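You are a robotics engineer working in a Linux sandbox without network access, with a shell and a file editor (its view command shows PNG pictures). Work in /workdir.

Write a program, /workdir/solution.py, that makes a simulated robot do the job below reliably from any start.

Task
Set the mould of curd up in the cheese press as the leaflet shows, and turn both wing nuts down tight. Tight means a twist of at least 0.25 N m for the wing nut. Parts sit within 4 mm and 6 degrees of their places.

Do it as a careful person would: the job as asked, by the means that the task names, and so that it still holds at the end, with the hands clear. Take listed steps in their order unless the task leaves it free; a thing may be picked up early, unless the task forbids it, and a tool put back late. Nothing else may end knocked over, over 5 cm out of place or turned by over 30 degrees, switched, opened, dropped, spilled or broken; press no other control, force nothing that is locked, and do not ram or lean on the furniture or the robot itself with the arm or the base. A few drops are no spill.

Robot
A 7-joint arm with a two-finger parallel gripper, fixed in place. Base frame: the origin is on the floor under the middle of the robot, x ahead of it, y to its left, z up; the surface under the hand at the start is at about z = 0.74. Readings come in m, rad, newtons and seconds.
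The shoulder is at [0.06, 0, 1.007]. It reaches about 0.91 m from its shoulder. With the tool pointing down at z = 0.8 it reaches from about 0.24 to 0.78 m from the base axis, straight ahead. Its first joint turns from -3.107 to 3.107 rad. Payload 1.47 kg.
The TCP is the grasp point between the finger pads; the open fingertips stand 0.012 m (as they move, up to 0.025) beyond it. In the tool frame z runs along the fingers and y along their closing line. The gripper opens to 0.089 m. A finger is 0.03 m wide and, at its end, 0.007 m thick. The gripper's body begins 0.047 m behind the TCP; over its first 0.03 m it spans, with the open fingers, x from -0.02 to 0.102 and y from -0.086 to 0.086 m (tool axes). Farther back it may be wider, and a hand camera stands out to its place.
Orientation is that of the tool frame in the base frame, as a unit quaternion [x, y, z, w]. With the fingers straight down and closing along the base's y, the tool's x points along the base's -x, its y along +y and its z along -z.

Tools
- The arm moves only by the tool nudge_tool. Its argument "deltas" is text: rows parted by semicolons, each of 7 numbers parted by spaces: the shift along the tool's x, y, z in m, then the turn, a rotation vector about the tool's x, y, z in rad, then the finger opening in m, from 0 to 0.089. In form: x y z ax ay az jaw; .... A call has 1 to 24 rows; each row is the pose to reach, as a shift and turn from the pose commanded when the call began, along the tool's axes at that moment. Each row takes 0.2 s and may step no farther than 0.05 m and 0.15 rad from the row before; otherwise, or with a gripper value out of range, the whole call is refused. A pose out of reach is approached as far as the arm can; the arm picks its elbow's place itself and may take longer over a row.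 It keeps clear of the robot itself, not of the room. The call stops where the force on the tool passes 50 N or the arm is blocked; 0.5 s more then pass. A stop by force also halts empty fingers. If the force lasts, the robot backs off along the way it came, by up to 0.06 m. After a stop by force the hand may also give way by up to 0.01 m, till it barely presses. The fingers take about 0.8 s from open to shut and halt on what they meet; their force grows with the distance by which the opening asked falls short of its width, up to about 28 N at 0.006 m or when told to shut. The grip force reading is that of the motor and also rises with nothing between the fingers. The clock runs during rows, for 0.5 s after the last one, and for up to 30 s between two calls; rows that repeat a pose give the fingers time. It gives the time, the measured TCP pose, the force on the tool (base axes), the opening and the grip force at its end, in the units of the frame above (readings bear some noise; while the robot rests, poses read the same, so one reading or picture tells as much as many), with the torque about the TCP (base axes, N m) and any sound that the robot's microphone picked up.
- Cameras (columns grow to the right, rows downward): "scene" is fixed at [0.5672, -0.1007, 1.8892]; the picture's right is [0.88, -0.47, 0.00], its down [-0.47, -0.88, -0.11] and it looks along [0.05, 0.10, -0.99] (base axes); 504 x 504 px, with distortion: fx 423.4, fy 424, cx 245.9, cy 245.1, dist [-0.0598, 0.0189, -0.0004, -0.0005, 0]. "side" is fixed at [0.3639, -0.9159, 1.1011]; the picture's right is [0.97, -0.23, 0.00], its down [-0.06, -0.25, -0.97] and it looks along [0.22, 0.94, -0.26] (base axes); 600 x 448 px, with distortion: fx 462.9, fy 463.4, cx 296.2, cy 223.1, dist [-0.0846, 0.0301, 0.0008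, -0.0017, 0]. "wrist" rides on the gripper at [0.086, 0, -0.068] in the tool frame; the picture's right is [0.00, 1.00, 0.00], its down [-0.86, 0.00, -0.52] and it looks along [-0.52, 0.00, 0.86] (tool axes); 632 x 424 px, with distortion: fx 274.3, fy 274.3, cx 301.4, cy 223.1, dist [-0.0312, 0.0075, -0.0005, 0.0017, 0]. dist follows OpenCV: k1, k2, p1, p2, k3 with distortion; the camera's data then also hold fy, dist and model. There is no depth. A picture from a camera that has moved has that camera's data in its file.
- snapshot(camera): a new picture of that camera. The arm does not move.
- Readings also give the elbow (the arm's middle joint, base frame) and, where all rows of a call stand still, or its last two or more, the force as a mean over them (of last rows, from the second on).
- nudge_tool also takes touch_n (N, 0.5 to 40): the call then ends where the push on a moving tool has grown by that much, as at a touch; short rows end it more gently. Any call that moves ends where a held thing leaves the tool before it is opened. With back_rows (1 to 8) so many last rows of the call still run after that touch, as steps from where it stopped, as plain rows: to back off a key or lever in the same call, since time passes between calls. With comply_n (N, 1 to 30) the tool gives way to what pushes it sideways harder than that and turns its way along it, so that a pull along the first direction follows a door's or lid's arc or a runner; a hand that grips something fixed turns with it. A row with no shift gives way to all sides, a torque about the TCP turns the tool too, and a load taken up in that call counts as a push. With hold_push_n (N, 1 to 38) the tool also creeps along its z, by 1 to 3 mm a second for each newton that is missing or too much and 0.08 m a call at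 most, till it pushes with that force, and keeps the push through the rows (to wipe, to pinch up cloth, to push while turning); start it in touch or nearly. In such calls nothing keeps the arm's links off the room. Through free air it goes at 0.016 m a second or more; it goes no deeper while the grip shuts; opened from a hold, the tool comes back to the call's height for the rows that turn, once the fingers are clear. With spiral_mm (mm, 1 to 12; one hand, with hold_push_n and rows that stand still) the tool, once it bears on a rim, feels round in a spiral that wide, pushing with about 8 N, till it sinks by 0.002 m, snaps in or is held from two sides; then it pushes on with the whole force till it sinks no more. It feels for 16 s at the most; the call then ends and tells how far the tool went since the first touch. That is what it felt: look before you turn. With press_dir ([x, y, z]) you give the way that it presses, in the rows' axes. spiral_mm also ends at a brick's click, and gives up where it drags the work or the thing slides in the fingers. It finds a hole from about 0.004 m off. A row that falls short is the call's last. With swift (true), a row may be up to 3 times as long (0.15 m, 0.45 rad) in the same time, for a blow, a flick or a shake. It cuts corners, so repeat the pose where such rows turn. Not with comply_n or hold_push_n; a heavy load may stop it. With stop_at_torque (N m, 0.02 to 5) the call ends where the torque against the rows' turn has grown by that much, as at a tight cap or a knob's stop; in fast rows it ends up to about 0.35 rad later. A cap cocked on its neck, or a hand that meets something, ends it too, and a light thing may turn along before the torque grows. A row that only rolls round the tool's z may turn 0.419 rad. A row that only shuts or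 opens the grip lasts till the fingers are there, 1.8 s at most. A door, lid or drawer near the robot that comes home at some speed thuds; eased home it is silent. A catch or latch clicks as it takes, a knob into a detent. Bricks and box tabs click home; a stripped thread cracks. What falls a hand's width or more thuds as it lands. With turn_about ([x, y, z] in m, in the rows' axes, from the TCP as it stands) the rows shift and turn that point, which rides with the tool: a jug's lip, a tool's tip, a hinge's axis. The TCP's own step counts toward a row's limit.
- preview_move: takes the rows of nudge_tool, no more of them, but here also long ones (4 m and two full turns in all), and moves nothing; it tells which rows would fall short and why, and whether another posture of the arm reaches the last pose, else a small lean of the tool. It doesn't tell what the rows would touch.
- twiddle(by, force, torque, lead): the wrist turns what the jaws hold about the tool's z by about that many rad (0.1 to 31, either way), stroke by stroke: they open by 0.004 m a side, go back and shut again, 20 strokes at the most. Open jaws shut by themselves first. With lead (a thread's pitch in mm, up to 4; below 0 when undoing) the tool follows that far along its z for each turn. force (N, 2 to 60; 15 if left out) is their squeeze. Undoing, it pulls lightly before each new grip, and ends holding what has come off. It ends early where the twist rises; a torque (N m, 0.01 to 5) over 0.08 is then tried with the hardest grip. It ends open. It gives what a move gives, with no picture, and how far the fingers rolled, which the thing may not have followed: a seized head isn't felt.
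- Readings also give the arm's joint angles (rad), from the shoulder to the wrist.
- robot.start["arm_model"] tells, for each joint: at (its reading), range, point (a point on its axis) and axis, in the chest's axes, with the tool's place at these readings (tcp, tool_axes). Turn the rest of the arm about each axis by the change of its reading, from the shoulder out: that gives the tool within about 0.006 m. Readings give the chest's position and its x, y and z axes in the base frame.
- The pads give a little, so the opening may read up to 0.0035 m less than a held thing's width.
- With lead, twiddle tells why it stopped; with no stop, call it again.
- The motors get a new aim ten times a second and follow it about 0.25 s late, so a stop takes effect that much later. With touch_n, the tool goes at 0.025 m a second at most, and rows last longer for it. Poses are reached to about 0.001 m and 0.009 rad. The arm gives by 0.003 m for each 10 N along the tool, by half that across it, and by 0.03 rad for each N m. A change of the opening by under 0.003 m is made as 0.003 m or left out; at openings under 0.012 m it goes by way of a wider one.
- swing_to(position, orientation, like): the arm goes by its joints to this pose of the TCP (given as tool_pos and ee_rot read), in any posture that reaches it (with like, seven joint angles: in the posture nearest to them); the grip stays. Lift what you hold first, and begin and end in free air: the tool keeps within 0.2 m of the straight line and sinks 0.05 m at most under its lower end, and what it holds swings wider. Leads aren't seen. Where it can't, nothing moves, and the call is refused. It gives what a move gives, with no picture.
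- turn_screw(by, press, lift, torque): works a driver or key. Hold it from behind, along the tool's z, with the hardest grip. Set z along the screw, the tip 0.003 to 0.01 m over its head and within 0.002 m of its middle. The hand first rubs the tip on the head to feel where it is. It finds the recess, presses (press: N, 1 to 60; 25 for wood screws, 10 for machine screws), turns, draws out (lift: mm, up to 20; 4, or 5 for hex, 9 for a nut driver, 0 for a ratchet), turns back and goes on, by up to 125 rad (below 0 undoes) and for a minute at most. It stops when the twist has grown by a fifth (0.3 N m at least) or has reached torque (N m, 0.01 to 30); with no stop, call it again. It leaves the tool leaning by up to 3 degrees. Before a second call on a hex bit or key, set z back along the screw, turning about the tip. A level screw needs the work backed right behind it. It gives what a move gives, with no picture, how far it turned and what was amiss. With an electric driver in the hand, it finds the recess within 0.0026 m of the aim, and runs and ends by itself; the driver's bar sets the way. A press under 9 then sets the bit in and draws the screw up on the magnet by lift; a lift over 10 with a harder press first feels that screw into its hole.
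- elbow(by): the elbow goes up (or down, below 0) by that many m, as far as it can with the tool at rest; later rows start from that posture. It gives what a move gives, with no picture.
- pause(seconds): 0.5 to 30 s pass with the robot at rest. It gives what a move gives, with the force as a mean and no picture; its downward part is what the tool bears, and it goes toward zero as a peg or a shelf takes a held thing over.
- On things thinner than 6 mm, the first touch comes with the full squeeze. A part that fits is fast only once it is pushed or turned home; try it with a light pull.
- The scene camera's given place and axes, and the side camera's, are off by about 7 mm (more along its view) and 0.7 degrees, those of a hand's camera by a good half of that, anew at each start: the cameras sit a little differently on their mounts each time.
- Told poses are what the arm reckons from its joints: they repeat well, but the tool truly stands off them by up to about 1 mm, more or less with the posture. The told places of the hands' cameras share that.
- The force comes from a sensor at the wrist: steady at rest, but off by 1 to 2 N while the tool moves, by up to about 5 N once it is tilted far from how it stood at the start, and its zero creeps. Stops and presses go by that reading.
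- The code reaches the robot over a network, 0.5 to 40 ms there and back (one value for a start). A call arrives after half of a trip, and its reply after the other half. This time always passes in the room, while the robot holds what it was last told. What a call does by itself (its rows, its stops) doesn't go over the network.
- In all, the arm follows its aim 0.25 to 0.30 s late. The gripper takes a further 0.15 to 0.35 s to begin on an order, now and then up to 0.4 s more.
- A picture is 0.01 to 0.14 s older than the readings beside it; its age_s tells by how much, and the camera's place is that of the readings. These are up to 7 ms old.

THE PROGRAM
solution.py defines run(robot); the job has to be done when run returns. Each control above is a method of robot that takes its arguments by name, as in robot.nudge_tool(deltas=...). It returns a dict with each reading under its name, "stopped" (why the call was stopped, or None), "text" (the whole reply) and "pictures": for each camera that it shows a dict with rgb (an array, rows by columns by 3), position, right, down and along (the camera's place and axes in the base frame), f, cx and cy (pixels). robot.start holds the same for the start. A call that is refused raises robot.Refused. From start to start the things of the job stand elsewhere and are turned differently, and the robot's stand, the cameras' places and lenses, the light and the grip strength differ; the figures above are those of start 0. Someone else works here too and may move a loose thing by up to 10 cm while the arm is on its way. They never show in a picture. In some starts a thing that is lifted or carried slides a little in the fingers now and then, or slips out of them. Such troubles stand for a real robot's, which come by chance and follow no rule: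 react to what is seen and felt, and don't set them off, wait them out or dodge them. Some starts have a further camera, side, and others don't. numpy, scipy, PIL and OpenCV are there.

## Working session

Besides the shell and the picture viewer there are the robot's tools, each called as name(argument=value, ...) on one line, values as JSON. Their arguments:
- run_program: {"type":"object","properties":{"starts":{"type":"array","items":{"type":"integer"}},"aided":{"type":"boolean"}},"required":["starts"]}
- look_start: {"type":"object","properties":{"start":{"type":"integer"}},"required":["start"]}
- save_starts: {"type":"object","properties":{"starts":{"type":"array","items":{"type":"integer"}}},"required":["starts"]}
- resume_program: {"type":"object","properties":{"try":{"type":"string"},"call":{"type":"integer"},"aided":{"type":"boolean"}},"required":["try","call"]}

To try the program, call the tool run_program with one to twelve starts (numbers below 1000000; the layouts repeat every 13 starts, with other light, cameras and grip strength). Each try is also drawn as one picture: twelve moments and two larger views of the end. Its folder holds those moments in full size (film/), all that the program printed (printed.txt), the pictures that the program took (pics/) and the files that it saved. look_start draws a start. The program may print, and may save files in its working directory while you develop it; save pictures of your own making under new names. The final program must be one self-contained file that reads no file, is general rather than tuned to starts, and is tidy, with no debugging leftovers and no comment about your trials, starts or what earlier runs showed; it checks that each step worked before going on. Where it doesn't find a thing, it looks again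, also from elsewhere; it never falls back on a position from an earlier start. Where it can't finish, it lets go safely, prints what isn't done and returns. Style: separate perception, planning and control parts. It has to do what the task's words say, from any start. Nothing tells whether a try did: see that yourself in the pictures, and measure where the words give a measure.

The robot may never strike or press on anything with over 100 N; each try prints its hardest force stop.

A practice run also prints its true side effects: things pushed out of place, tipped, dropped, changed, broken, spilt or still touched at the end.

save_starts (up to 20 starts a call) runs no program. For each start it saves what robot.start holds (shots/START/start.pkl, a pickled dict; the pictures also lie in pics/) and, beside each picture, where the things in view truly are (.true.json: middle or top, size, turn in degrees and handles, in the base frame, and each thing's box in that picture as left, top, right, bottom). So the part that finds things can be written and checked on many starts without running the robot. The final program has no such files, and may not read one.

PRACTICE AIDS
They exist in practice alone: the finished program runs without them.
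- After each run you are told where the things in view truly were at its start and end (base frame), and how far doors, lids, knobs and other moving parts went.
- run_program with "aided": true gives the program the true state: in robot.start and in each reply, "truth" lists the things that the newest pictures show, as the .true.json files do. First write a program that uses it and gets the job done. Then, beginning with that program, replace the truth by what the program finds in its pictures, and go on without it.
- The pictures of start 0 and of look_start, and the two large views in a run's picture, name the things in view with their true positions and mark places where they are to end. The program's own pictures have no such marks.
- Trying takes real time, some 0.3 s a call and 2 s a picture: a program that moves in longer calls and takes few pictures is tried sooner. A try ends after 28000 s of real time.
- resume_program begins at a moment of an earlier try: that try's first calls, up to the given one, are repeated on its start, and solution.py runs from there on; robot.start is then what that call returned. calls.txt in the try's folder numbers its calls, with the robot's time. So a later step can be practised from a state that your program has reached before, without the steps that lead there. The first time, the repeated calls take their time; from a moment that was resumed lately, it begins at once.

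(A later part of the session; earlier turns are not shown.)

run_program(starts=[104,105,106,107,108,109,110,111,112,113])

```text
start 104: the program ran to its end; ended at 892 s after 449 calls; force stops 0; side effects: none; picture: runs/023_start104/film.png
truly, at the start (base frame, m): cheese press base middle [0.616, 0.015, 0.864], turned -98.0 degrees; whey cup middle [0.548, 0.225, 0.757], turned -103.0 degrees; whey tray middle [0.714, 0.239, 0.749], turned -101.0 degrees; cheese mould middle [0.688, 0.389, 0.776], turned -111.0 degrees; mould follower middle [0.425, 0.182, 0.758], turned -125.0 degrees; pusher block middle [0.446, 0.338, 0.764], turned -102.0 degrees; press bar middle [0.464, -0.247, 0.748], turned -113.0 degrees; press spring middle [0.697, -0.174, 0.768], turned -82.0 degrees; thrust washer middle [0.659, -0.205, 0.752], turned -82.0 degrees; press bar middle [0.569, -0.237, 0.748], turned -82.0 degrees; press spring middle [0.705, -0.229, 0.768], turned -82.0 degrees; thrust washer middle [0.667, -0.265, 0.752], turned -82.0 degrees; wing nut middle [0.721, -0.312, 0.761], turned -82.0 degrees; wing nut middle [0.681, -0.353, 0.761], turned -82.0 degrees; peg board middle [0.691, -0.261, 0.752], turned -82.0 degrees
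truly, at the end (base frame, m): cheese press base middle [0.616, 0.015, 0.864], turned -99.0 degrees; whey cup middle [0.559, 0.025, 0.772], turned -141.0 degrees; whey tray middle [0.633, 0.014, 0.801], turned -99.0 degrees; cheese mould middle [0.647, 0.012, 0.832], turned -180.0 degrees; mould follower middle [0.646, 0.013, 0.855], turned -149.0 degrees; pusher block middle [0.646, 0.012, 0.873], turned -96.0 degrees; press bar middle [0.646, 0.011, 0.961], turned 81.0 degrees; press spring middle [0.658, 0.092, 0.934], turned -75.0 degrees; thrust washer middle [0.658, 0.092, 0.974], turned -65.0 degrees; press bar middle [0.646, 0.012, 0.905], turned 82.0 degrees; press spring middle [0.634, -0.069, 0.933], turned -76.0 degrees; thrust washer middle [0.634, -0.07, 0.973], turned -63.0 degrees; wing nut middle [0.657, 0.092, 0.991], turned 127.0 degrees; wing nut middle [0.633, -0.07, 0.99], turned -76.0 degrees
The press is set up, and its wing nuts stand a twist of 0.44 and 0.38 N m.

start 105: the program ran to its end; ended at 978 s after 501 calls; force stops 0; side effects: none; picture: runs/023_start105/film.png
truly, at the start (base frame, m): cheese press base middle [0.665, 0.02, 0.864], turned -106.0 degrees; whey cup middle [0.48, 0.068, 0.757], turned -106.0 degrees; whey tray middle [0.773, 0.236, 0.749], turned -66.0 degrees; cheese mould middle [0.677, 0.39, 0.776], turned -78.0 degrees; mould follower middle [0.486, 0.297, 0.758], turned -93.0 degrees; pusher block middle [0.474, 0.383, 0.764], turned -79.0 degrees; press bar middle [0.4, -0.104, 0.748], turned -111.0 degrees; press spring middle [0.735, -0.162, 0.768], turned -98.0 degrees; thrust washer middle [0.69, -0.181, 0.752], turned -98.0 degrees; press bar middle [0.493, -0.203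, 0.748], turned -88.0 degrees; press spring middle [0.727, -0.216, 0.768], turned -98.0 degrees; thrust washer middle [0.681, -0.24, 0.752], turned -98.0 degrees; wing nut middle [0.719, -0.301, 0.761], turned -98.0 degrees; wing nut middle [0.67, -0.329, 0.761], turned -98.0 degrees
truly, at the end (base frame, m): cheese press base middle [0.664, 0.021, 0.864], turned -106.0 degrees; whey cup middle [0.608, 0.036, 0.772], turned -136.0 degrees; whey tray middle [0.682, 0.017, 0.801], turned -106.0 degrees; cheese mould middle [0.695, 0.014, 0.832], turned -155.0 degrees; mould follower middle [0.694, 0.014, 0.856], turned -124.0 degrees; pusher block middle [0.694, 0.015, 0.873], turned -81.0 degrees; press bar middle [0.693, 0.014, 0.961], turned -106.0 degrees; press spring middle [0.717, 0.093, 0.933], turned -115.0 degrees; thrust washer middle [0.715, 0.092, 0.973], turned -75.0 degrees; press bar middle [0.693, 0.014, 0.905], turned 74.0 degrees; press spring middle [0.672, -0.065, 0.933], turned -84.0 degrees; thrust washer middle [0.671, -0.066, 0.973], turned -81.0 degrees; wing nut middle [0.715, 0.092, 0.991], turned -1.0 degrees; wing nut middle [0.67, -0.066, 0.991], turned 36.0 degrees
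Trying again: the fingers met something at the press bar.
The press is set up, and its wing nuts stand a twist of 0.36 and 0.57 N m.

start 106: the program ran to its end; ended at 909 s after 464 calls; force stops 0; side effects: none; picture: runs/023_start106/film.png
truly, at the start (base frame, m): cheese press base middle [0.62, 0.09, 0.864], turned -74.0 degrees; whey cup middle [0.43, 0.242, 0.757], turned -81.0 degrees; whey tray middle [0.649, 0.316, 0.749], turned -80.0 degrees; cheese mould middle [0.681, 0.477, 0.776], turned -117.0 degrees; mould follower middle [0.408, 0.335, 0.758], turned -69.0 degrees; pusher block middle [0.447, 0.494, 0.764], turned -96.0 degrees; press bar middle [0.485, -0.178, 0.748], turned -100.0 degrees; press spring middle [0.707, -0.093, 0.768], turned -85.0 degrees; thrust washer middle [0.667, -0.121, 0.752], turned -85.0 degrees; press bar middle [0.58, -0.17, 0.748], turned -85.0 degrees; press spring middle [0.712, -0.147, 0.768], turned -85.0 degrees; thrust washer middle [0.672, -0.181, 0.752], turned -85.0 degrees; wing nut middle [0.723, -0.232, 0.761], turned -85.0 degrees; wing nut middle [0.681, -0.271, 0.761], turned -85.0 degrees
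truly, at the end (base frame, m): cheese press base middle [0.62, 0.09, 0.864], turned -75.0 degrees; whey cup middle [0.565, 0.075, 0.772], turned -95.0 degrees; whey tray middle [0.636, 0.095, 0.801], turned -74.0 degrees; cheese mould middle [0.65, 0.099, 0.832], turned -146.0 degrees; mould follower middle [0.65, 0.099, 0.856], turned -84.0 degrees; pusher block middle [0.65, 0.099, 0.873], turned 175.0 degrees; press bar middle [0.649, 0.099, 0.961], turned -75.0 degrees; press spring middle [0.628, 0.178, 0.933], turned -69.0 degrees; thrust washer middle [0.628, 0.177, 0.973], turned -52.0 degrees; press bar middle [0.649, 0.099, 0.905], turned -75.0 degrees; press spring middle [0.67, 0.02, 0.933], turned -74.0 degrees; thrust washer middle [0.67, 0.019, 0.973], turned -75.0 degrees; wing nut middle [0.627, 0.177, 0.991], turned 57.0 degrees; wing nut middle [0.67, 0.019, 0.991], turned 2.0 degrees
The press is set up, and its wing nuts stand a twist of 0.35 and 0.38 N m.

start 107: the program ran to its end; ended at 1091 s after 572 calls; force stops 0; side effects: none; picture: runs/023_start107/film.png
truly, at the start (base frame, m): cheese press base middle [0.558, 0.1, 0.864], turned -74.0 degrees; whey cup middle [0.392, 0.193, 0.757], turned -89.0 degrees; whey tray middle [0.626, 0.317, 0.749], turned -87.0 degrees; cheese mould middle [0.637, 0.454, 0.776], turned -74.0 degrees; mould follower middle [0.403, 0.359, 0.758], turned -123.0 degrees; pusher block middle [0.539, 0.464, 0.764], turned -74.0 degrees; press bar middle [0.468, -0.149, 0.748], turned -103.0 degrees; press spring middle [0.725, -0.094, 0.768], turned -79.0 degrees; thrust washer middle [0.688, -0.127, 0.752], turned -79.0 degrees; press bar middle [0.596, -0.176, 0.748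], turned -96.0 degrees; press spring middle [0.735, -0.148, 0.768], turned -79.0 degrees; thrust washer middle [0.7, -0.186, 0.752], turned -79.0 degrees; wing nut middle [0.756, -0.231, 0.761], turned -79.0 degrees; wing nut middle [0.718, -0.274, 0.761], turned -79.0 degrees
truly, at the end (base frame, m): cheese press base middle [0.557, 0.1, 0.864], turned -74.0 degrees; whey cup middle [0.501, 0.085, 0.772], turned -103.0 degrees; whey tray middle [0.573, 0.105, 0.801], turned -74.0 degrees; cheese mould middle [0.585, 0.108, 0.831], turned -118.0 degrees; mould follower middle [0.586, 0.108, 0.855], turned -152.0 degrees; pusher block middle [0.587, 0.108, 0.873], turned -164.0 degrees; press bar middle [0.586, 0.108, 0.905], turned -75.0 degrees; press spring middle [0.564, 0.186, 0.933], turned 90.0 degrees; thrust washer middle [0.565, 0.187, 0.973], turned -55.0 degrees; press bar middle [0.587, 0.108, 0.961], turned -74.0 degrees; press spring middle [0.608, 0.028, 0.933], turned -63.0 degrees; thrust washer middle [0.609, 0.029, 0.973], turned -69.0 degrees; wing nut middle [0.564, 0.187, 0.991], turned 120.0 degrees; wing nut middle [0.608, 0.029, 0.99], turned -91.0 degrees
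Trying again: a move did not end as planned (stopped in row 23: the held thing left the tool).
Trying again: the press bar did not go down to its seat.
Trying again: a move did not end as planned (stopped in row 20: the held thing left the tool).
The press is set up, and its wing nuts stand a twist of 0.49 and 0.46 N m.

start 108: the program ran to its end; ended at 884 s after 453 calls; force stops 0; side effects: none; picture: runs/023_start108/film.png
truly, at the start (base frame, m): cheese press base middle [0.634, -0.018, 0.864], turned -102.0 degrees; whey cup middle [0.475, 0.073, 0.757], turned -128.0 degrees; whey tray middle [0.719, 0.187, 0.749], turned -85.0 degrees; cheese mould middle [0.703, 0.343, 0.776], turned -71.0 degrees; mould follower middle [0.463, 0.18, 0.758], turned -96.0 degrees; pusher block middle [0.557, 0.397, 0.764], turned -91.0 degrees; press bar middle [0.437, -0.218, 0.748], turned -95.0 degrees; press spring middle [0.726, -0.23, 0.768], turned -121.0 degrees; thrust washer middle [0.677, -0.23, 0.752], turned -121.0 degrees; press bar middle [0.533, -0.266, 0.748], turned -95.0 degrees; press spring middle [0.698, -0.277, 0.768], turned -121.0 degrees; thrust washer middle [0.646, -0.281, 0.752], turned -121.0 degrees; wing nut middle [0.658, -0.352, 0.761], turned -121.0 degrees; wing nut middle [0.601, -0.359, 0.761], turned -121.0 degrees
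truly, at the end (base frame, m): cheese press base middle [0.634, -0.018, 0.864], turned -103.0 degrees; whey cup middle [0.578, -0.006, 0.772], turned -155.0 degrees; whey tray middle [0.65, -0.021, 0.801], turned -102.0 degrees; cheese mould middle [0.663, -0.025, 0.832], turned -84.0 degrees; mould follower middle [0.664, -0.024, 0.855], turned -123.0 degrees; pusher block middle [0.663, -0.024, 0.873], turned -89.0 degrees; press bar middle [0.663, -0.025, 0.961], turned 77.0 degrees; press spring middle [0.681, 0.053, 0.934], turned -103.0 degrees; thrust washer middle [0.681, 0.055, 0.973], turned -103.0 degrees; press bar middle [0.663, -0.026, 0.905], turned 78.0 degrees; press spring middle [0.645, -0.106, 0.933], turned -104.0 degrees; thrust washer middle [0.646, -0.104, 0.973], turned -104.0 degrees; wing nut middle [0.681, 0.056, 0.991], turned -77.0 degrees; wing nut middle [0.645, -0.105, 0.99], turned -57.0 degrees
The press is set up, and its wing nuts stand a twist of 0.53 and 0.46 N m.

start 109: the program ran to its end; ended at 907 s after 457 calls; force stops 0; side effects: none; picture: runs/023_start109/film.png
truly, at the start (base frame, m): cheese press base middle [0.554, 0.201, 0.864], turned -91.0 degrees; whey cup middle [0.488, 0.393, 0.757], turned -73.0 degrees; whey tray middle [0.601, 0.446, 0.749], turned -77.0 degrees; cheese mould middle [0.617, 0.576, 0.776], turned -71.0 degrees; mould follower middle [0.387, 0.365, 0.758], turned -52.0 degrees; pusher block middle [0.46, 0.563, 0.764], turned -77.0 degrees; press bar middle [0.533, -0.098, 0.748], turned -46.0 degrees; press spring middle [0.732, 0.05, 0.768], turned -83.0 degrees; thrust washer middle [0.693, 0.02, 0.752], turned -83.0 degrees; press bar middle [0.63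, -0.054, 0.748], turned -74.0 degrees; press spring middle [0.739, -0.005, 0.768], turned -83.0 degrees; thrust washer middle [0.701, -0.039, 0.752], turned -83.0 degrees; wing nut middle [0.753, -0.088, 0.761], turned -83.0 degrees; wing nut middle [0.713, -0.129, 0.761], turned -83.0 degrees; peg board middle [0.725, -0.037, 0.752], turned -83.0 degrees
truly, at the end (base frame, m): cheese press base middle [0.554, 0.201, 0.864], turned -91.0 degrees; whey cup middle [0.496, 0.203, 0.772], turned -119.0 degrees; whey tray middle [0.571, 0.201, 0.801], turned -91.0 degrees; cheese mould middle [0.585, 0.201, 0.832], turned -117.0 degrees; mould follower middle [0.584, 0.201, 0.855], turned -82.0 degrees; pusher block middle [0.584, 0.201, 0.873], turned -78.0 degrees; press bar middle [0.584, 0.2, 0.961], turned 89.0 degrees; press spring middle [0.585, 0.283, 0.933], turned -69.0 degrees; thrust washer middle [0.585, 0.283, 0.973], turned -55.0 degrees; press bar middle [0.584, 0.201, 0.905], turned 89.0 degrees; press spring middle [0.581, 0.118, 0.934], turned -69.0 degrees; thrust washer middle [0.581, 0.119, 0.973], turned -70.0 degrees; wing nut middle [0.585, 0.283, 0.99], turned -16.0 degrees; wing nut middle [0.582, 0.119, 0.991], turned 103.0 degrees
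The press is set up, and its wing nuts stand a twist of 0.39 and 0.49 N m.

start 110: the program ran to its end; ended at 1114 s after 578 calls; force stops 0; side effects: none; picture: runs/023_start110/film.png
truly, at the start (base frame, m): cheese press base middle [0.573, 0.094, 0.864], turned -86.0 degrees; whey cup middle [0.524, 0.247, 0.757], turned -101.0 degrees; whey tray middle [0.677, 0.327, 0.749], turned -93.0 degrees; cheese mould middle [0.644, 0.451, 0.776], turned -87.0 degrees; mould follower middle [0.398, 0.275, 0.758], turned -105.0 degrees; pusher block middle [0.529, 0.509, 0.764], turned -59.0 degrees; press bar middle [0.441, -0.144, 0.748], turned -96.0 degrees; press spring middle [0.723, -0.078, 0.768], turned -91.0 degrees; thrust washer middle [0.681, -0.103, 0.752], turned -91.0 degrees; press bar middle [0.548, -0.169, 0.748], turned -68.0 degrees; press spring middle [0.723, -0.133, 0.768], turned -91.0 degrees; thrust washer middle [0.68, -0.163, 0.752], turned -91.0 degrees; wing nut middle [0.726, -0.218, 0.761], turned -91.0 degrees; wing nut middle [0.68, -0.253, 0.761], turned -91.0 degrees
truly, at the end (base frame, m): cheese press base middle [0.572, 0.093, 0.864], turned -85.0 degrees; whey cup middle [0.513, 0.089, 0.772], turned -128.0 degrees; whey tray middle [0.588, 0.094, 0.801], turned -85.0 degrees; cheese mould middle [0.601, 0.095, 0.832], turned -94.0 degrees; mould follower middle [0.601, 0.096, 0.855], turned -132.0 degrees; pusher block middle [0.6, 0.096, 0.873], turned -40.0 degrees; press bar middle [0.603, 0.095, 0.961], turned 95.0 degrees; press spring middle [0.594, 0.179, 0.934], turned -71.0 degrees; thrust washer middle [0.596, 0.177, 0.973], turned -56.0 degrees; press bar middle [0.602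, 0.096, 0.905], turned 95.0 degrees; press spring middle [0.608, 0.014, 0.933], turned -71.0 degrees; thrust washer middle [0.609, 0.014, 0.973], turned -71.0 degrees; wing nut middle [0.595, 0.177, 0.991], turned 86.0 degrees; wing nut middle [0.608, 0.014, 0.991], turned -13.0 degrees
Trying again: a move did not end as planned (stopped in row 8: the held thing left the tool).
Trying again: a move did not end as planned (stopped in row 7: the held thing left the tool).
Trying again: a move did not end as planned (stopped in row 18: the held thing left the tool).
Trying again: a move did not end as planned (stopped in row 13: the held thing left the tool).
The press is set up, and its wing nuts stand a twist of 0.51 and 0.39 N m.

start 111: the program ran to its end; ended at 917 s after 471 calls; force stops 0; side effects: none; picture: runs/023_start111/film.png
truly, at the start (base frame, m): cheese press base middle [0.579, -0.053, 0.864], turned -103.0 degrees; whey cup middle [0.43, 0.064, 0.757], turned -113.0 degrees; whey tray middle [0.728, 0.147, 0.749], turned -121.0 degrees; cheese mould middle [0.773, 0.31, 0.776], turned -106.0 degrees; mould follower middle [0.576, 0.236, 0.758], turned -91.0 degrees; pusher block middle [0.477, 0.262, 0.764], turned -75.0 degrees; press bar middle [0.352, -0.221, 0.748], turned -65.0 degrees; press spring middle [0.668, -0.274, 0.768], turned -100.0 degrees; thrust washer middle [0.622, -0.291, 0.752], turned -100.0 degrees; press bar middle [0.52, -0.327, 0.748], turned -89.0 degrees; press spring middle [0.659, -0.328, 0.768], turned -100.0 degrees; thrust washer middle [0.612, -0.35, 0.752], turned -100.0 degrees; wing nut middle [0.648, -0.412, 0.761], turned -100.0 degrees; wing nut middle [0.598, -0.439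, 0.761], turned -100.0 degrees
truly, at the end (base frame, m): cheese press base middle [0.579, -0.052, 0.864], turned -103.0 degrees; whey cup middle [0.523, -0.038, 0.772], turned -142.0 degrees; whey tray middle [0.594, -0.055, 0.801], turned -103.0 degrees; cheese mould middle [0.608, -0.058, 0.832], turned -149.0 degrees; mould follower middle [0.608, -0.059, 0.855], turned -119.0 degrees; pusher block middle [0.608, -0.059, 0.873], turned -58.0 degrees; press bar middle [0.608, -0.059, 0.961], turned 77.0 degrees; press spring middle [0.625, 0.022, 0.934], turned -68.0 degrees; thrust washer middle [0.627, 0.021, 0.973], turned -77.0 degrees; press bar middle [0.608, -0.058, 0.905], turned 77.0 degrees; press spring middle [0.589, -0.139, 0.933], turned -84.0 degrees; thrust washer middle [0.59, -0.139, 0.973], turned -100.0 degrees; wing nut middle [0.626, 0.021, 0.991], turned 91.0 degrees; wing nut middle [0.589, -0.139, 0.99], turned -56.0 degrees
The press is set up, and its wing nuts stand a twist of 0.44 and 0.48 N m.

start 112: the program ran to its end; ended at 2629 s after 1351 calls; force stops 1, the hardest at 50 N; side effects: none; picture: runs/023_start112/film.png
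truly, at the start (base frame, m): cheese press base middle [0.591, -0.042, 0.864], turned -101.0 degrees; whey cup middle [0.428, 0.111, 0.757], turned -70.0 degrees; whey tray middle [0.814, 0.101, 0.749], turned -135.0 degrees; cheese mould middle [0.72, 0.27, 0.776], turned -95.0 degrees; mould follower middle [0.659, 0.15, 0.758], turned -98.0 degrees; pusher block middle [0.494, 0.368, 0.764], turned -129.0 degrees; press bar middle [0.377, -0.165, 0.748], turned -70.0 degrees; press spring middle [0.651, -0.241, 0.768], turned -101.0 degrees; thrust washer middle [0.605, -0.258, 0.752], turned -101.0 degrees; press bar middle [0.477, -0.302, 0.748], turned -105.0 degrees; press spring middle [0.641, -0.295, 0.768], turned -101.0 degrees; thrust washer middle [0.594, -0.317, 0.752], turned -101.0 degrees; wing nut middle [0.628, -0.38, 0.761], turned -101.0 degrees; wing nut middle [0.577, -0.405, 0.761], turned -101.0 degrees; peg board middle [0.617, -0.321, 0.752], turned -101.0 degrees
truly, at the end (base frame, m): cheese press base middle [0.59, -0.043, 0.864], turned -103.0 degrees; whey cup middle [0.534, -0.031, 0.772], turned -85.0 degrees; whey tray middle [0.609, -0.048, 0.803], turned -103.0 degrees; cheese mould middle [0.621, -0.051, 0.835], turned -153.0 degrees; mould follower middle [0.62, -0.051, 0.859], turned -126.0 degrees; pusher block middle [0.619, -0.051, 0.877], turned -128.0 degrees; press bar middle [0.619, -0.05, 0.91], turned 77.0 degrees; press spring middle [0.637, 0.031, 0.933], turned -109.0 degrees; thrust washer middle [0.637, 0.03, 0.974], turned -108.0 degrees; press bar middle [0.619, -0.05, 0.966], turned 77.0 degrees; press spring middle [0.599, -0.129, 0.942], turned -77.0 degrees; thrust washer middle [0.6, -0.13, 0.982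], turned -35.0 degrees; wing nut middle [0.638, 0.03, 0.992], turned 107.0 degrees; wing nut middle [0.552, -0.195, 0.753], turned 45.0 degrees; peg board middle [0.617, -0.321, 0.752], turned -101.0 degrees; leaflet middle [0.82, -0.376, 0.873], turned -95.0 degrees
Trying again: the whey tray did not go down to its seat.
Trying again: a move did not end as planned (stopped in row 7: the held thing left the tool).
Trying again: a move did not end as planned (stopped in row 15: the held thing left the tool).
Trying again: a move did not end as planned (stopped in row 24: the held thing left the tool).
Trying again: a move did not end as planned (stopped in row 13: the held thing left the tool).
Trying again: the wing nut did not take the thread.
Trying again: the wing nut did not take the thread.
Trying again: a move did not end as planned (stopped in row 1: the held thing left the tool).
Trying again: the wing nut did not take the thread.
Trying again: the wing nut did not take the thread.
Trying again: the wing nut did not take the thread.
Trying again: the wing nut did not take the thread.
Trying again: the wing nut did not take the thread.
Trying again: the wing nut did not take the thread.
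Trying again: the wing nut did not take the thread.
Trying again: the wing nut did not take the thread.
Trying again: the wing nut did not take the thread.
Trying again: a move did not end as planned (stopped in row 16: the held thing left the tool).
Not done, since the wing nut could not be brought to its seat: wing nut not seated, wing nuts not tight.

start 113: the program ran to its end; ended at 913 s after 458 calls; force stops 0; side effects: none; picture: runs/023_start113/film.png
truly, at the start (base frame, m): cheese press base middle [0.646, 0.08, 0.864], turned -85.0 degrees; whey cup middle [0.509, 0.227, 0.757], turned -77.0 degrees; whey tray middle [0.702, 0.282, 0.749], turned -72.0 degrees; cheese mould middle [0.643, 0.434, 0.776], turned -102.0 degrees; mould follower middle [0.456, 0.382, 0.758], turned -115.0 degrees; pusher block middle [0.487, 0.494, 0.764], turned -49.0 degrees; press bar middle [0.503, -0.183, 0.748], turned -101.0 degrees; press spring middle [0.718, -0.108, 0.768], turned -96.0 degrees; thrust washer middle [0.674, -0.129, 0.752], turned -96.0 degrees; press bar middle [0.589, -0.171, 0.748], turned -86.0 degrees; press spring middle [0.712, -0.163, 0.768], turned -96.0 degrees; thrust washer middle [0.667, -0.188, 0.752], turned -96.0 degrees; wing nut middle [0.707, -0.248, 0.761], turned -96.0 degrees; wing nut middle [0.658, -0.278, 0.761], turned -96.0 degrees; peg board middle [0.691, -0.191, 0.752], turned -96.0 degrees
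truly, at the end (base frame, m): cheese press base middle [0.646, 0.08, 0.864], turned -85.0 degrees; whey cup middle [0.589, 0.074, 0.772], turned -101.0 degrees; whey tray middle [0.663, 0.081, 0.801], turned -85.0 degrees; cheese mould middle [0.677, 0.082, 0.832], turned -112.0 degrees; mould follower middle [0.677, 0.082, 0.855], turned -155.0 degrees; pusher block middle [0.676, 0.081, 0.873], turned -29.0 degrees; press bar middle [0.676, 0.082, 0.961], turned 95.0 degrees; press spring middle [0.669, 0.164, 0.933], turned -76.0 degrees; thrust washer middle [0.668, 0.164, 0.973], turned -61.0 degrees; press bar middle [0.676, 0.083, 0.905], turned 95.0 degrees; press spring middle [0.683, 0.0, 0.934], turned -76.0 degrees; thrust washer middle [0.683, 0.001, 0.973], turned -76.0 degrees; wing nut middle [0.669, 0.164, 0.99], turned -25.0 degrees; wing nut middle [0.684, 0.001, 0.991], turned 89.0 degrees
The press is set up, and its wing nuts stand a twist of 0.37 and 0.48 N m.
```

View /workdir/runs/023_start112/film.png

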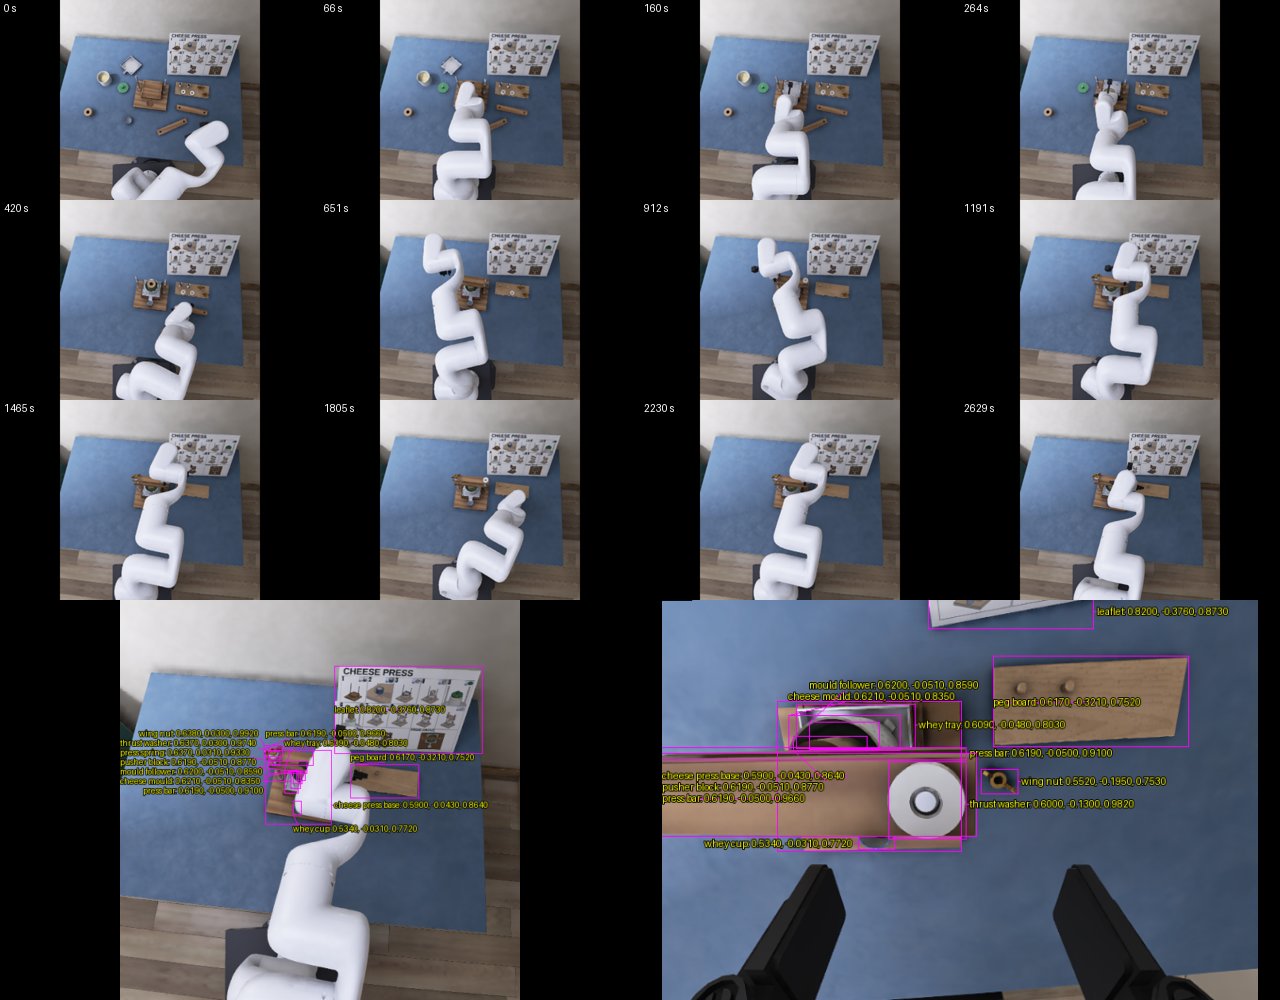

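```bash
cd /workdir/dev; cat cl.sh; ls ../runs/023_start112 ../runs/023_start112/film; sed -n 1,110p ../runs/023_start112/calls.txt | cut -c1-220
```

```text
#!/bin/bash
# cl.sh run from to [width]: log lines between two call numbers
awk -F'[][]' -v a=$2 -v b=$3 '$2>=a && $2<=b' /workdir/runs/${1/s/_start}/log.txt | grep -v '\] pic\|\] path' | sed "${5:-s/ J \[[^]]*\]//}"'; s/stopped in row//; s/ t [0-9]*//; s/  */ /g; s/nudge //; s/: the force on the tool chang.*/ touch/; s/: the torque grew.*/ tq/' | cut -c1-${4:-125}
../runs/023_start112:
calls.txt
film
film.png
pics
printed.txt
solution.py

../runs/023_start112/film:
00_0s.png
01_66s.png
02_160s.png
03_264s.png
04_420s.png
05_651s.png
06_912s.png
07_1191s.png
08_1465s.png
09_1805s.png
10_2230s.png
11_2629s.png
1 1.4 s nudge_tool
2 4.7 s swing_to
3 4.7 s snapshot
4 7.5 s nudge_tool
5 7.5 s snapshot
6 9.9 s nudge_tool
7 9.9 s snapshot
8 13.9 s nudge_tool
9 14.0 s snapshot
10 17.5 s nudge_tool
11 17.6 s snapshot
12 21.1 s nudge_tool
13 21.2 s snapshot
14 40.0 s nudge_tool
15 40.0 s snapshot
16 42.9 s nudge_tool
17 48.5 s nudge_tool
18 48.5 s snapshot
19 49.7 s nudge_tool
20 50.5 s nudge_tool
21 53.6 s nudge_tool
22 53.7 s snapshot
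23 55.6 s nudge_tool
24 55.6 s snapshot
25 57.4 s nudge_tool
26 60.4 s nudge_tool
27 60.4 s snapshot
28 62.1 s nudge_tool
29 63.0 s nudge_tool
30 66.3 s nudge_tool
31 67.6 s nudge_tool
32 69.2 s nudge_tool
33 69.2 s snapshot
34 70.5 s nudge_tool
35 76.5 s nudge_tool
36 78.0 s nudge_tool
37 78.0 s snapshot
38 79.2 s nudge_tool
39 82.0 s nudge_tool
40 82.8 s nudge_tool
41 82.8 s snapshot
42 84.2 s nudge_tool
43 84.2 s snapshot
44 86.0 s nudge_tool
45 92.2 s nudge_tool
46 95.3 s nudge_tool
47 95.4 s snapshot
48 97.0 s nudge_tool
49 97.8 s nudge_tool
50 98.5 s nudge_tool
51 99.3 s nudge_tool
52 100.7 s nudge_tool
53 105.1 s nudge_tool
54 106.4 s nudge_tool
55 123.2 s nudge_tool
56 124.8 s nudge_tool
57 141.9 s nudge_tool
58 143.2 s nudge_tool
59 160.2 s nudge_tool
60 161.7 s nudge_tool
61 167.8 s nudge_tool
62 172.2 s nudge_tool
63 175.7 s nudge_tool
64 177.0 s nudge_tool
65 178.4 s nudge_tool
66 183.2 s nudge_tool
67 184.8 s nudge_tool
68 184.8 s snapshot
69 194.9 s nudge_tool
70 194.9 s snapshot
71 196.9 s nudge_tool
72 196.9 s snapshot
73 199.0 s nudge_tool
74 199.0 s snapshot
75 204.9 s nudge_tool
76 209.4 s nudge_tool
77 209.4 s snapshot
78 210.7 s nudge_tool
79 211.4 s nudge_tool
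80 212.2 s nudge_tool
81 212.9 s nudge_tool
82 215.7 s nudge_tool
83 216.5 s nudge_tool
84 217.2 s nudge_tool
85 218.0 s nudge_tool
86 218.0 s snapshot
87 220.0 s nudge_tool
88 220.1 s snapshot
89 221.9 s nudge_tool
90 227.8 s nudge_tool
91 229.5 s nudge_tool
92 229.5 s snapshot
93 231.2 s nudge_tool
94 231.9 s nudge_tool
95 232.7 s nudge_tool
96 233.4 s nudge_tool
97 236.3 s nudge_tool
98 237.4 s nudge_tool
99 238.8 s nudge_tool
100 238.8 s snapshot
101 245.2 s nudge_tool
102 246.7 s nudge_tool
103 246.8 s snapshot
104 248.0 s nudge_tool
105 248.7 s nudge_tool
106 249.5 s nudge_tool
107 250.2 s nudge_tool
108 253.6 s nudge_tool
109 253.7 s snapshot
110 255.7 s nudge_tool
```

```bash
cd /workdir/dev && cat src/42_steps.py
```

```text
@dataclass(eq=False)
class Step:
    """A step of the leaflet. Heights are those of the part's foot over the table."""
    shape: Shape
    at: tuple                   # its place, in the frame of the press
    height: float
    mouth: float = ROD_TOP      # the height at which it enters what guides it
    guide: "Step" = None        # the step whose part guides it, if the press itself does not
    part: Thing = None          # once it is seated

    @property
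    def entry(self):
        return self.mouth - self.height

    @property
    def slack(self):
        """How far the seated part's height may seem to be off."""
        return min(0.75 * self.entry, 4 * MM)

    def seat(self, press):
        """The pose in which the part is to end: with its guide, but as near its true place as that allows."""
        seat = press.pose @ pose((*self.at, self.height))
        if self.guide:
            off = (self.guide.part.place - seat[:3, 3])[:2]
            seat[:2, 3] += unit(off) * max(length(off) - 0.5 * MM, 0)
        return seat

    def met_by(self, thing, press):
        off = inverse(self.seat(press)) @ thing.pose
        turned = thing.shape.period and abs(wrap(yaw_of(off), thing.shape.period))
        return length(off[:3, 3]) < 3.2 * MM and turned < 4 * DEG


def leaflet_steps():
    def upon(guide, shape, rise):
        return Step(shape, (0, 0), guide.height + rise, guide.height + guide.shape.height, guide)

    steps = [Step(CUP, (0, RECESS_Y), RECESS_FLOOR, PLATE_TOP), Step(TRAY, (0, 0), PLINTH_TOP, PLINTH_RIM)]
    for shape, rise in (MOULD, TRAY_FLOOR), (FOLLOWER, CURD_TOP), (BLOCK, FOLLOWER_DISC):
        steps.append(upon(steps[-1], shape, rise))
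    for shape in BAR, SPRING, BAR, WASHER, NUT:
        height = steps[-1].height + steps[-1].shape.height
        steps += [Step(shape, (x, 0), height) for x in ((0,) if shape is BAR else both(ROD_X))]
    return steps


@dataclass
class Grip:
    """The ways in which a standing part may be held to bring it to its seat."""
    width: float
    lowest: float                   # the height of the fingertips over the part's foot
    bite: float                     # the length over which the pads bear on it
    tilts: tuple                    # of the hand, in degrees, the best first
    spots: tuple = ((0, 0, 0),)     # (x, y, azimuth) on the part
    play: float = 0.008             # the room beside each open finger
    leans: tuple = (0,)             # sideways, in degrees; the closing pads then tip the part along

    @property
    def opening(self):
        return min(self.width + 2 * self.play, WIDE_OPEN)

    def hold(self, x, y, azimuth, tilt):
        """The pose of the held part in the tool's frame."""
        height = self.lowest + PAD_HALF * np.sin(tilt) + self.bite / 2 * np.cos(tilt)
        pads = tool_pose((x, y, height), azimuth, tilt)
        return inverse(pads @ pose((0, 0, self.bite / 2 - finger_reach(self.width))))

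    def tool(self, hold, part_pose, turn, lean=0.0):
        pads = pose((0, 0, finger_reach(self.width) - self.bite / 2))
        return part_pose @ pose(turn=turn * UP) @ inverse(hold) @ pads @ pose(turn=(lean, 0, 0)) @ inverse(pads)


GRIPS = {
    CUP: Grip(0.0445, 0.008, 0.02, (0, 15, 30)),
    TRAY: Grip(0.024, 0.001, 0.012, (15, 25, 35, 5), [(0, -0.0695, np.pi / 2)]),
    MOULD: Grip(0.082, 0.032, 0.026, (30, 38, 45, 52, 20)),
    FOLLOWER: Grip(0.018, 0.0145, 0.016, (10, 0, 18), play=0.007),
    BLOCK: Grip(0.05, 0.026, 0.018, (15, 25, 5)),
    BAR: Grip(0.034, 0.002, 0.012, (0, 10, 20), [(0.025, 0, 0), (0.018, 0, 0)]),
    SPRING: Grip(0.0225, 0.018, 0.018, (20, 30, 10, 0)),
    WASHER: Grip(0.03, 0.001, 0.006, (0, 5, 10), play=0.006),
    NUT: Grip(0.021, 0.003, 0.012, (0,), [(0, 0, 0)], leans=(0, 3, -3, 6, -6)),
}


@dataclass
class Pinch:
    """A way to hold a part that lies in any way, only to put it down again."""
    width: float
    at: tuple                   # the point between the pads
    line: tuple = None          # along which they close; none if any line across its axis will do

    def closing(self, part_pose, wanted):
        """The line along which the pads can close that is nearest to the wanted one."""
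        axis = part_pose[:3, 2]
        line = part_pose[:3, :3] @ self.line if self.line else unit(wanted - (wanted @ axis) * axis)
        return line * np.sign(line @ wanted)

    def hold(self, part_pose, tool):
        """The part's pose in the tool's frame once the closing pads have set it straight."""
        hold = inverse(tool) @ part_pose @ pose(self.at)
        across = np.array([0, 1.0, 0])
        return moved(hold, turn=cross(self.closing(hold, across), across)) @ inverse(pose(self.at))


def _round(diameter, heights, end_to_end=None):
    ends = [Pinch(end_to_end, (0, 0, end_to_end / 2), (0, 0, 1))] if end_to_end else []
    return [Pinch(diameter, (0, 0, height)) for height in heights] + ends


# For each part: the lean, in degrees, from which it falls back on its foot, and its pinches.
PINCHES = {
    CUP: (30, _round(0.0445, (0.012, 0.022), 0.033)),
    TRAY: (40, [Pinch(0.024, (0, -0.0695, 0.009), (1, 0, 0)), Pinch(0.003, (0, 0.0505, 0.013), (0, 1, 0)),
                *(Pinch(0.003, (x, 0, 0.013), (1, 0, 0)) for x in both(0.0545))]),
    MOULD: (22, _round(0.082, (0.036, 0.052), 0.072)),
    FOLLOWER: (50, _round(0.018, (0.025,)) + _round(0.074, (0.007,))),
    BLOCK: (22, _round(0.05, (0.014, 0.034), 0.048)),
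    BAR: (25, [Pinch(width, (x, 0, 0.008), line) for x in (0, -0.04, 0.04)
               for width, line in ((0.034, (0, 1, 0)), (0.016, (0, 0, 1)))]),
    SPRING: (12, _round(0.0225, (0.013, 0.027), 0.04)),
    WASHER: (55, _round(0.03, (0.004,), 0.008)),
    NUT: (38, [Pinch(0.021, (0, 0, 0.008), (0, 1, 0)), Pinch(0.051, (0, 0, 0.018), (1, 0, 0)),
               Pinch(0.022, (0, 0, 0.011), (0, 0, 1))]),
}


@dataclass
class Grasp:
    tool: np.ndarray            # where the hand takes the part
    hold: np.ndarray            # the part in the tool's frame
    width: float
    opening: float
    seat_turn: float = None     # of the hand about the part at its seat; none if it cannot be seated so


class Planner:
    """Chooses how to take the parts up and where to put them aside."""
    HOVER = 0.025               # the height of a part over its mouth while it is lined up
    ASIDE_TILTS = np.arange(-25, 66) * DEG
    MOST_SKEW = 23 * DEG

    def __init__(self, pilot):
        self.pilot, self.reach, self.scene = pilot, pilot.reach, pilot.scene
        self.failed = []        # the poses at which the hand did not get hold of a part

    def _doubt(self, tool):
        return 0.4 * sum(alike(tool, failed, 0.012, 0.35) for failed in self.failed)

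    def over(self, thing, tool, width):
        """How far the hand has to rise from a grasp to have its fingertips well over the thing."""
        return thing.skin[:, 2].max() - apply(tool, finger_reach(width) * UP)[2] + 0.04

    def _merit(self, tool, entry, rise, gap, things):
        """How well the hand gets down to a pose from above it; minus infinity if it cannot."""
        comfort = self.reach.comfort(tool, entry)
        room = self.pilot.room_above(tool, gap, things, rise) if comfort > -np.inf else 0
        return room + comfort - self._doubt(tool) if room > 0.4 else -np.inf

    def _takes(self, thing):
        """For each hold in which a standing part can be taken up: its merit, the tool's pose and the hold."""
        grip, others = GRIPS[thing.shape], self.scene.things(but=thing)
        rise = thing.shape.height - grip.lowest + 0.04
        for rank, (tilt, spot) in enumerate(product(grip.tilts, grip.spots)):
            hold, takes = grip.hold(*spot, tilt * DEG), []
            for turn, lean in product(thing.shape.turns, np.array(grip.leans) * DEG):
                tool = grip.tool(hold, thing.pose, turn, lean)
                takes.append((self._merit(tool, rise, rise, grip.opening, others) - 4 * abs(lean), tool))
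            merit, tool = max(takes, key=lambda take: take[0])
            if merit > 0:
                yield merit - 0.1 * rank, tool, hold

    def grasp(self, thing, step):
        """The best way to take a standing part and to bring it down to its seat, if there is one."""
        grip, seat, others = GRIPS[thing.shape], step.seat(self.scene.press), self.scene.things(but=thing)
        rise, turns = max(step.entry + self.HOVER, thing.shape.height - grip.lowest + 0.04), thing.shape.turns
        best, best_merit = None, -np.inf
        for merit, tool, hold in self._takes(thing):
            putting = [self._merit(grip.tool(hold, seat, turn), step.entry, rise, grip.opening, others)
                       for turn in turns]
            if merit + max(putting) > best_merit:
                best = Grasp(tool, hold, grip.width, grip.opening, turns[np.argmax(putting)])
                best_merit = merit + max(putting)
        return best

    def _put_down(self, shape, hold):
        """The hand's best tilt to put a held part down, and its worth: above zero if the part will stand."""
        leans = shape.lean(hold[0, 2] * np.sin(self.ASIDE_TILTS) - hold[2, 2] * np.cos(self.ASIDE_TILTS))
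        sure = np.maximum(1 - leans / (PINCHES[shape][0] * DEG), 0)
        lying = -np.abs(leans - np.pi / 2) - 0.1 * np.abs(self.ASIDE_TILTS)
        worths = np.where(sure > 0, 1.1 + 0.7 * np.sqrt(sure), lying)
        return self.ASIDE_TILTS[worths.argmax()], worths.max()

    @staticmethod
    def _depths(load, width, tilt):
        """How far the load, and the hand with the room that it needs, reach below the TCP at a tilt."""
        down, hand = -tool_pose((0, 0, 0), 0, tilt)[2, :3], hand_shape(width).skin
        return (load.skin @ down).max(), (hand @ down + 0.08 * (finger_reach(width) - hand[:, 2])).max()

    def _bites(self, thing, pinch, pads):
        """Poses of the tool about a pinch, each with how far its pads overlap the two points of contact."""
        tip, floor = finger_reach(pinch.width), self.scene.ground(thing.middle)
        contacts = pads[:3, 3] + np.outer(both(pinch.width / 2), pinch.closing(thing.pose, pads[:3, 1]))
        for aside in np.array([0, -5, 5, -10, 10]) * MM:
            corners = apply(pads, [(aside + x, 0, 0) for x in both(PAD_HALF)])
            deepest = (floor - corners[:, 2].min()) / pads[2, 2]
            for depth in set(np.minimum([0.012, 0.008, 0.005, 0.003], deepest)):
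                tool = pads @ pose((aside, 0, depth - tip))
                bite = ([PAD_HALF, tip] - np.abs(apply(inverse(tool), contacts)[:, ::2])).min()
                if bite > 1.2 * MM:
                    yield tool, bite

    def _pinches(self, thing):
        """All ways to pinch a part with the fingers side by side, each with its merit so far."""
        for pinch in PINCHES[thing.shape][1]:
            across = thing.pose[:3, :3] @ pinch.line if pinch.line else cross(UP, thing.pose[:3, 2])
            for azimuth, tilt in product(np.arctan2(across[1], across[0]) + np.arange(24) * 15 * DEG,
                                         np.array([-28, -15, 0, 15, 30, 45, 58]) * DEG):
                pads = tool_pose(apply(thing.pose, pinch.at), azimuth, tilt)
                skew = np.arccos(min(pinch.closing(thing.pose, pads[:3, 1]) @ pads[:3, 1], 1))
                if skew > self.MOST_SKEW or (comfort := self.reach.comfort(pads, 0.04)) == -np.inf:
                    continue
                last_tilt, worth = self._put_down(thing.shape, pinch.hold(thing.pose, pads))
                merit = comfort + worth - 1.2 * skew - 0.15 * abs(tilt)
                opening = min(pinch.width + 0.012 + 0.03 * np.sin(skew), WIDE_OPEN)
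                for tool, bite in self._bites(thing, pinch, pads):
                    hold = pinch.hold(thing.pose, tool)
                    fall = max(-np.subtract(*self._depths(Thing(thing.shape, hold), pinch.width, last_tilt)), 0)
                    yield (merit - 1.5 * MM / bite - fall / 0.01 - self._doubt(tool),
                           Grasp(tool, hold, pinch.width, opening))

    def pinch(self, thing):
        """The best way to take up a part that has fallen or stands awkwardly, if there is one."""
        others, best, best_merit = self.scene.things(but=thing), None, -np.inf
        for merit, grasp in sorted(self._pinches(thing), key=lambda pair: -pair[0]):
            if merit + 1 <= best_merit:
                break
            if self.pilot.room(raised(grasp.tool, MM), grasp.width, others) < 0.1:
                continue
            rise = self.over(thing, grasp.tool, grasp.width)
            room = self.pilot.room_above(grasp.tool, grasp.opening, others, rise)
            if room > max(0.3, best_merit - merit):
                if self.pilot.room_above(raised(grasp.tool, -3 * MM), grasp.opening, [thing], rise) > 0.1:
                    best, best_merit = grasp, merit + room
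        return best

    def _free_spots(self, near):
        """Places on the table that lie apart from one another, the freest first."""
        grid = np.array([self.reach.place(bearing, radius, self.scene.table)
                         for radius in np.arange(0.36, 0.7, 0.03)
                         for bearing in np.arange(-1, 1, 0.03 / radius)])
        grid = grid[[self.scene.on_table(spot) for spot in grid]]
        free = np.min([thing.distance(grid + 4 * MM * UP) for thing in self.scene.things()], axis=0)
        spots = []
        for spot in grid[np.argsort(0.1 * length(grid - near) - np.minimum(free, 0.09))]:
            if all(length(spot - other) > 0.04 for other in spots):
                spots.append(spot)
        return spots[:30]

    def _room_aside(self, part, tool, opening, stands):
        """How free a part would be where it is put aside; minus infinity if it could not be taken up again."""
        things = self.scene.things()
        free = min(thing.distance(part.skin[::3]).min() for thing in things)
        room = self.pilot.room_above(tool, opening, things, 0.06) if free > 0.008 else 0
        upright = Thing(part.shape, pose((*part.middle[:2], self.scene.table), yaw_of(part.pose) * UP))
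        if room < 0.5 or stands and not any(self._takes(upright)):
            return -np.inf
        return room + min(free / 0.05, 1)

    def aside(self, load, grasp, near):
        """The tool's pose that puts the load down where, and turned so that, it is easily taken up."""
        tilt, worth = self._put_down(load.shape, load.pose)
        height, options = self.scene.table + max(self._depths(load, grasp.width, tilt)), []
        for (rank, spot), roll in product(enumerate(self._free_spots(near)), np.arange(-120, 121, 30) * DEG):
            bearing = self.reach.bearing(spot)
            tool = tool_pose(spot, bearing + roll, tilt) @ pose(-load.middle)
            tool[2, 3] = height
            part = Thing(load.shape, tool @ load.pose)
            merit = self.reach.comfort(tool, 0.05) + min(self.reach.bend(tool), 0.6) - 0.02 * rank
            outward = 0 if worth > 0 else min(part.pose[:3, 2] @ heading(bearing), 0.2)
            options.append((merit + outward, tool, part))
        best, best_merit = None, -np.inf
        for merit, tool, part in sorted(options, key=lambda option: -option[0]):
            if merit + 2 > best_merit:
                merit += self._room_aside(part, tool, grasp.opening, worth > 0)
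                best, best_merit = (tool, merit) if merit > best_merit else (best, best_merit)
        return best
```

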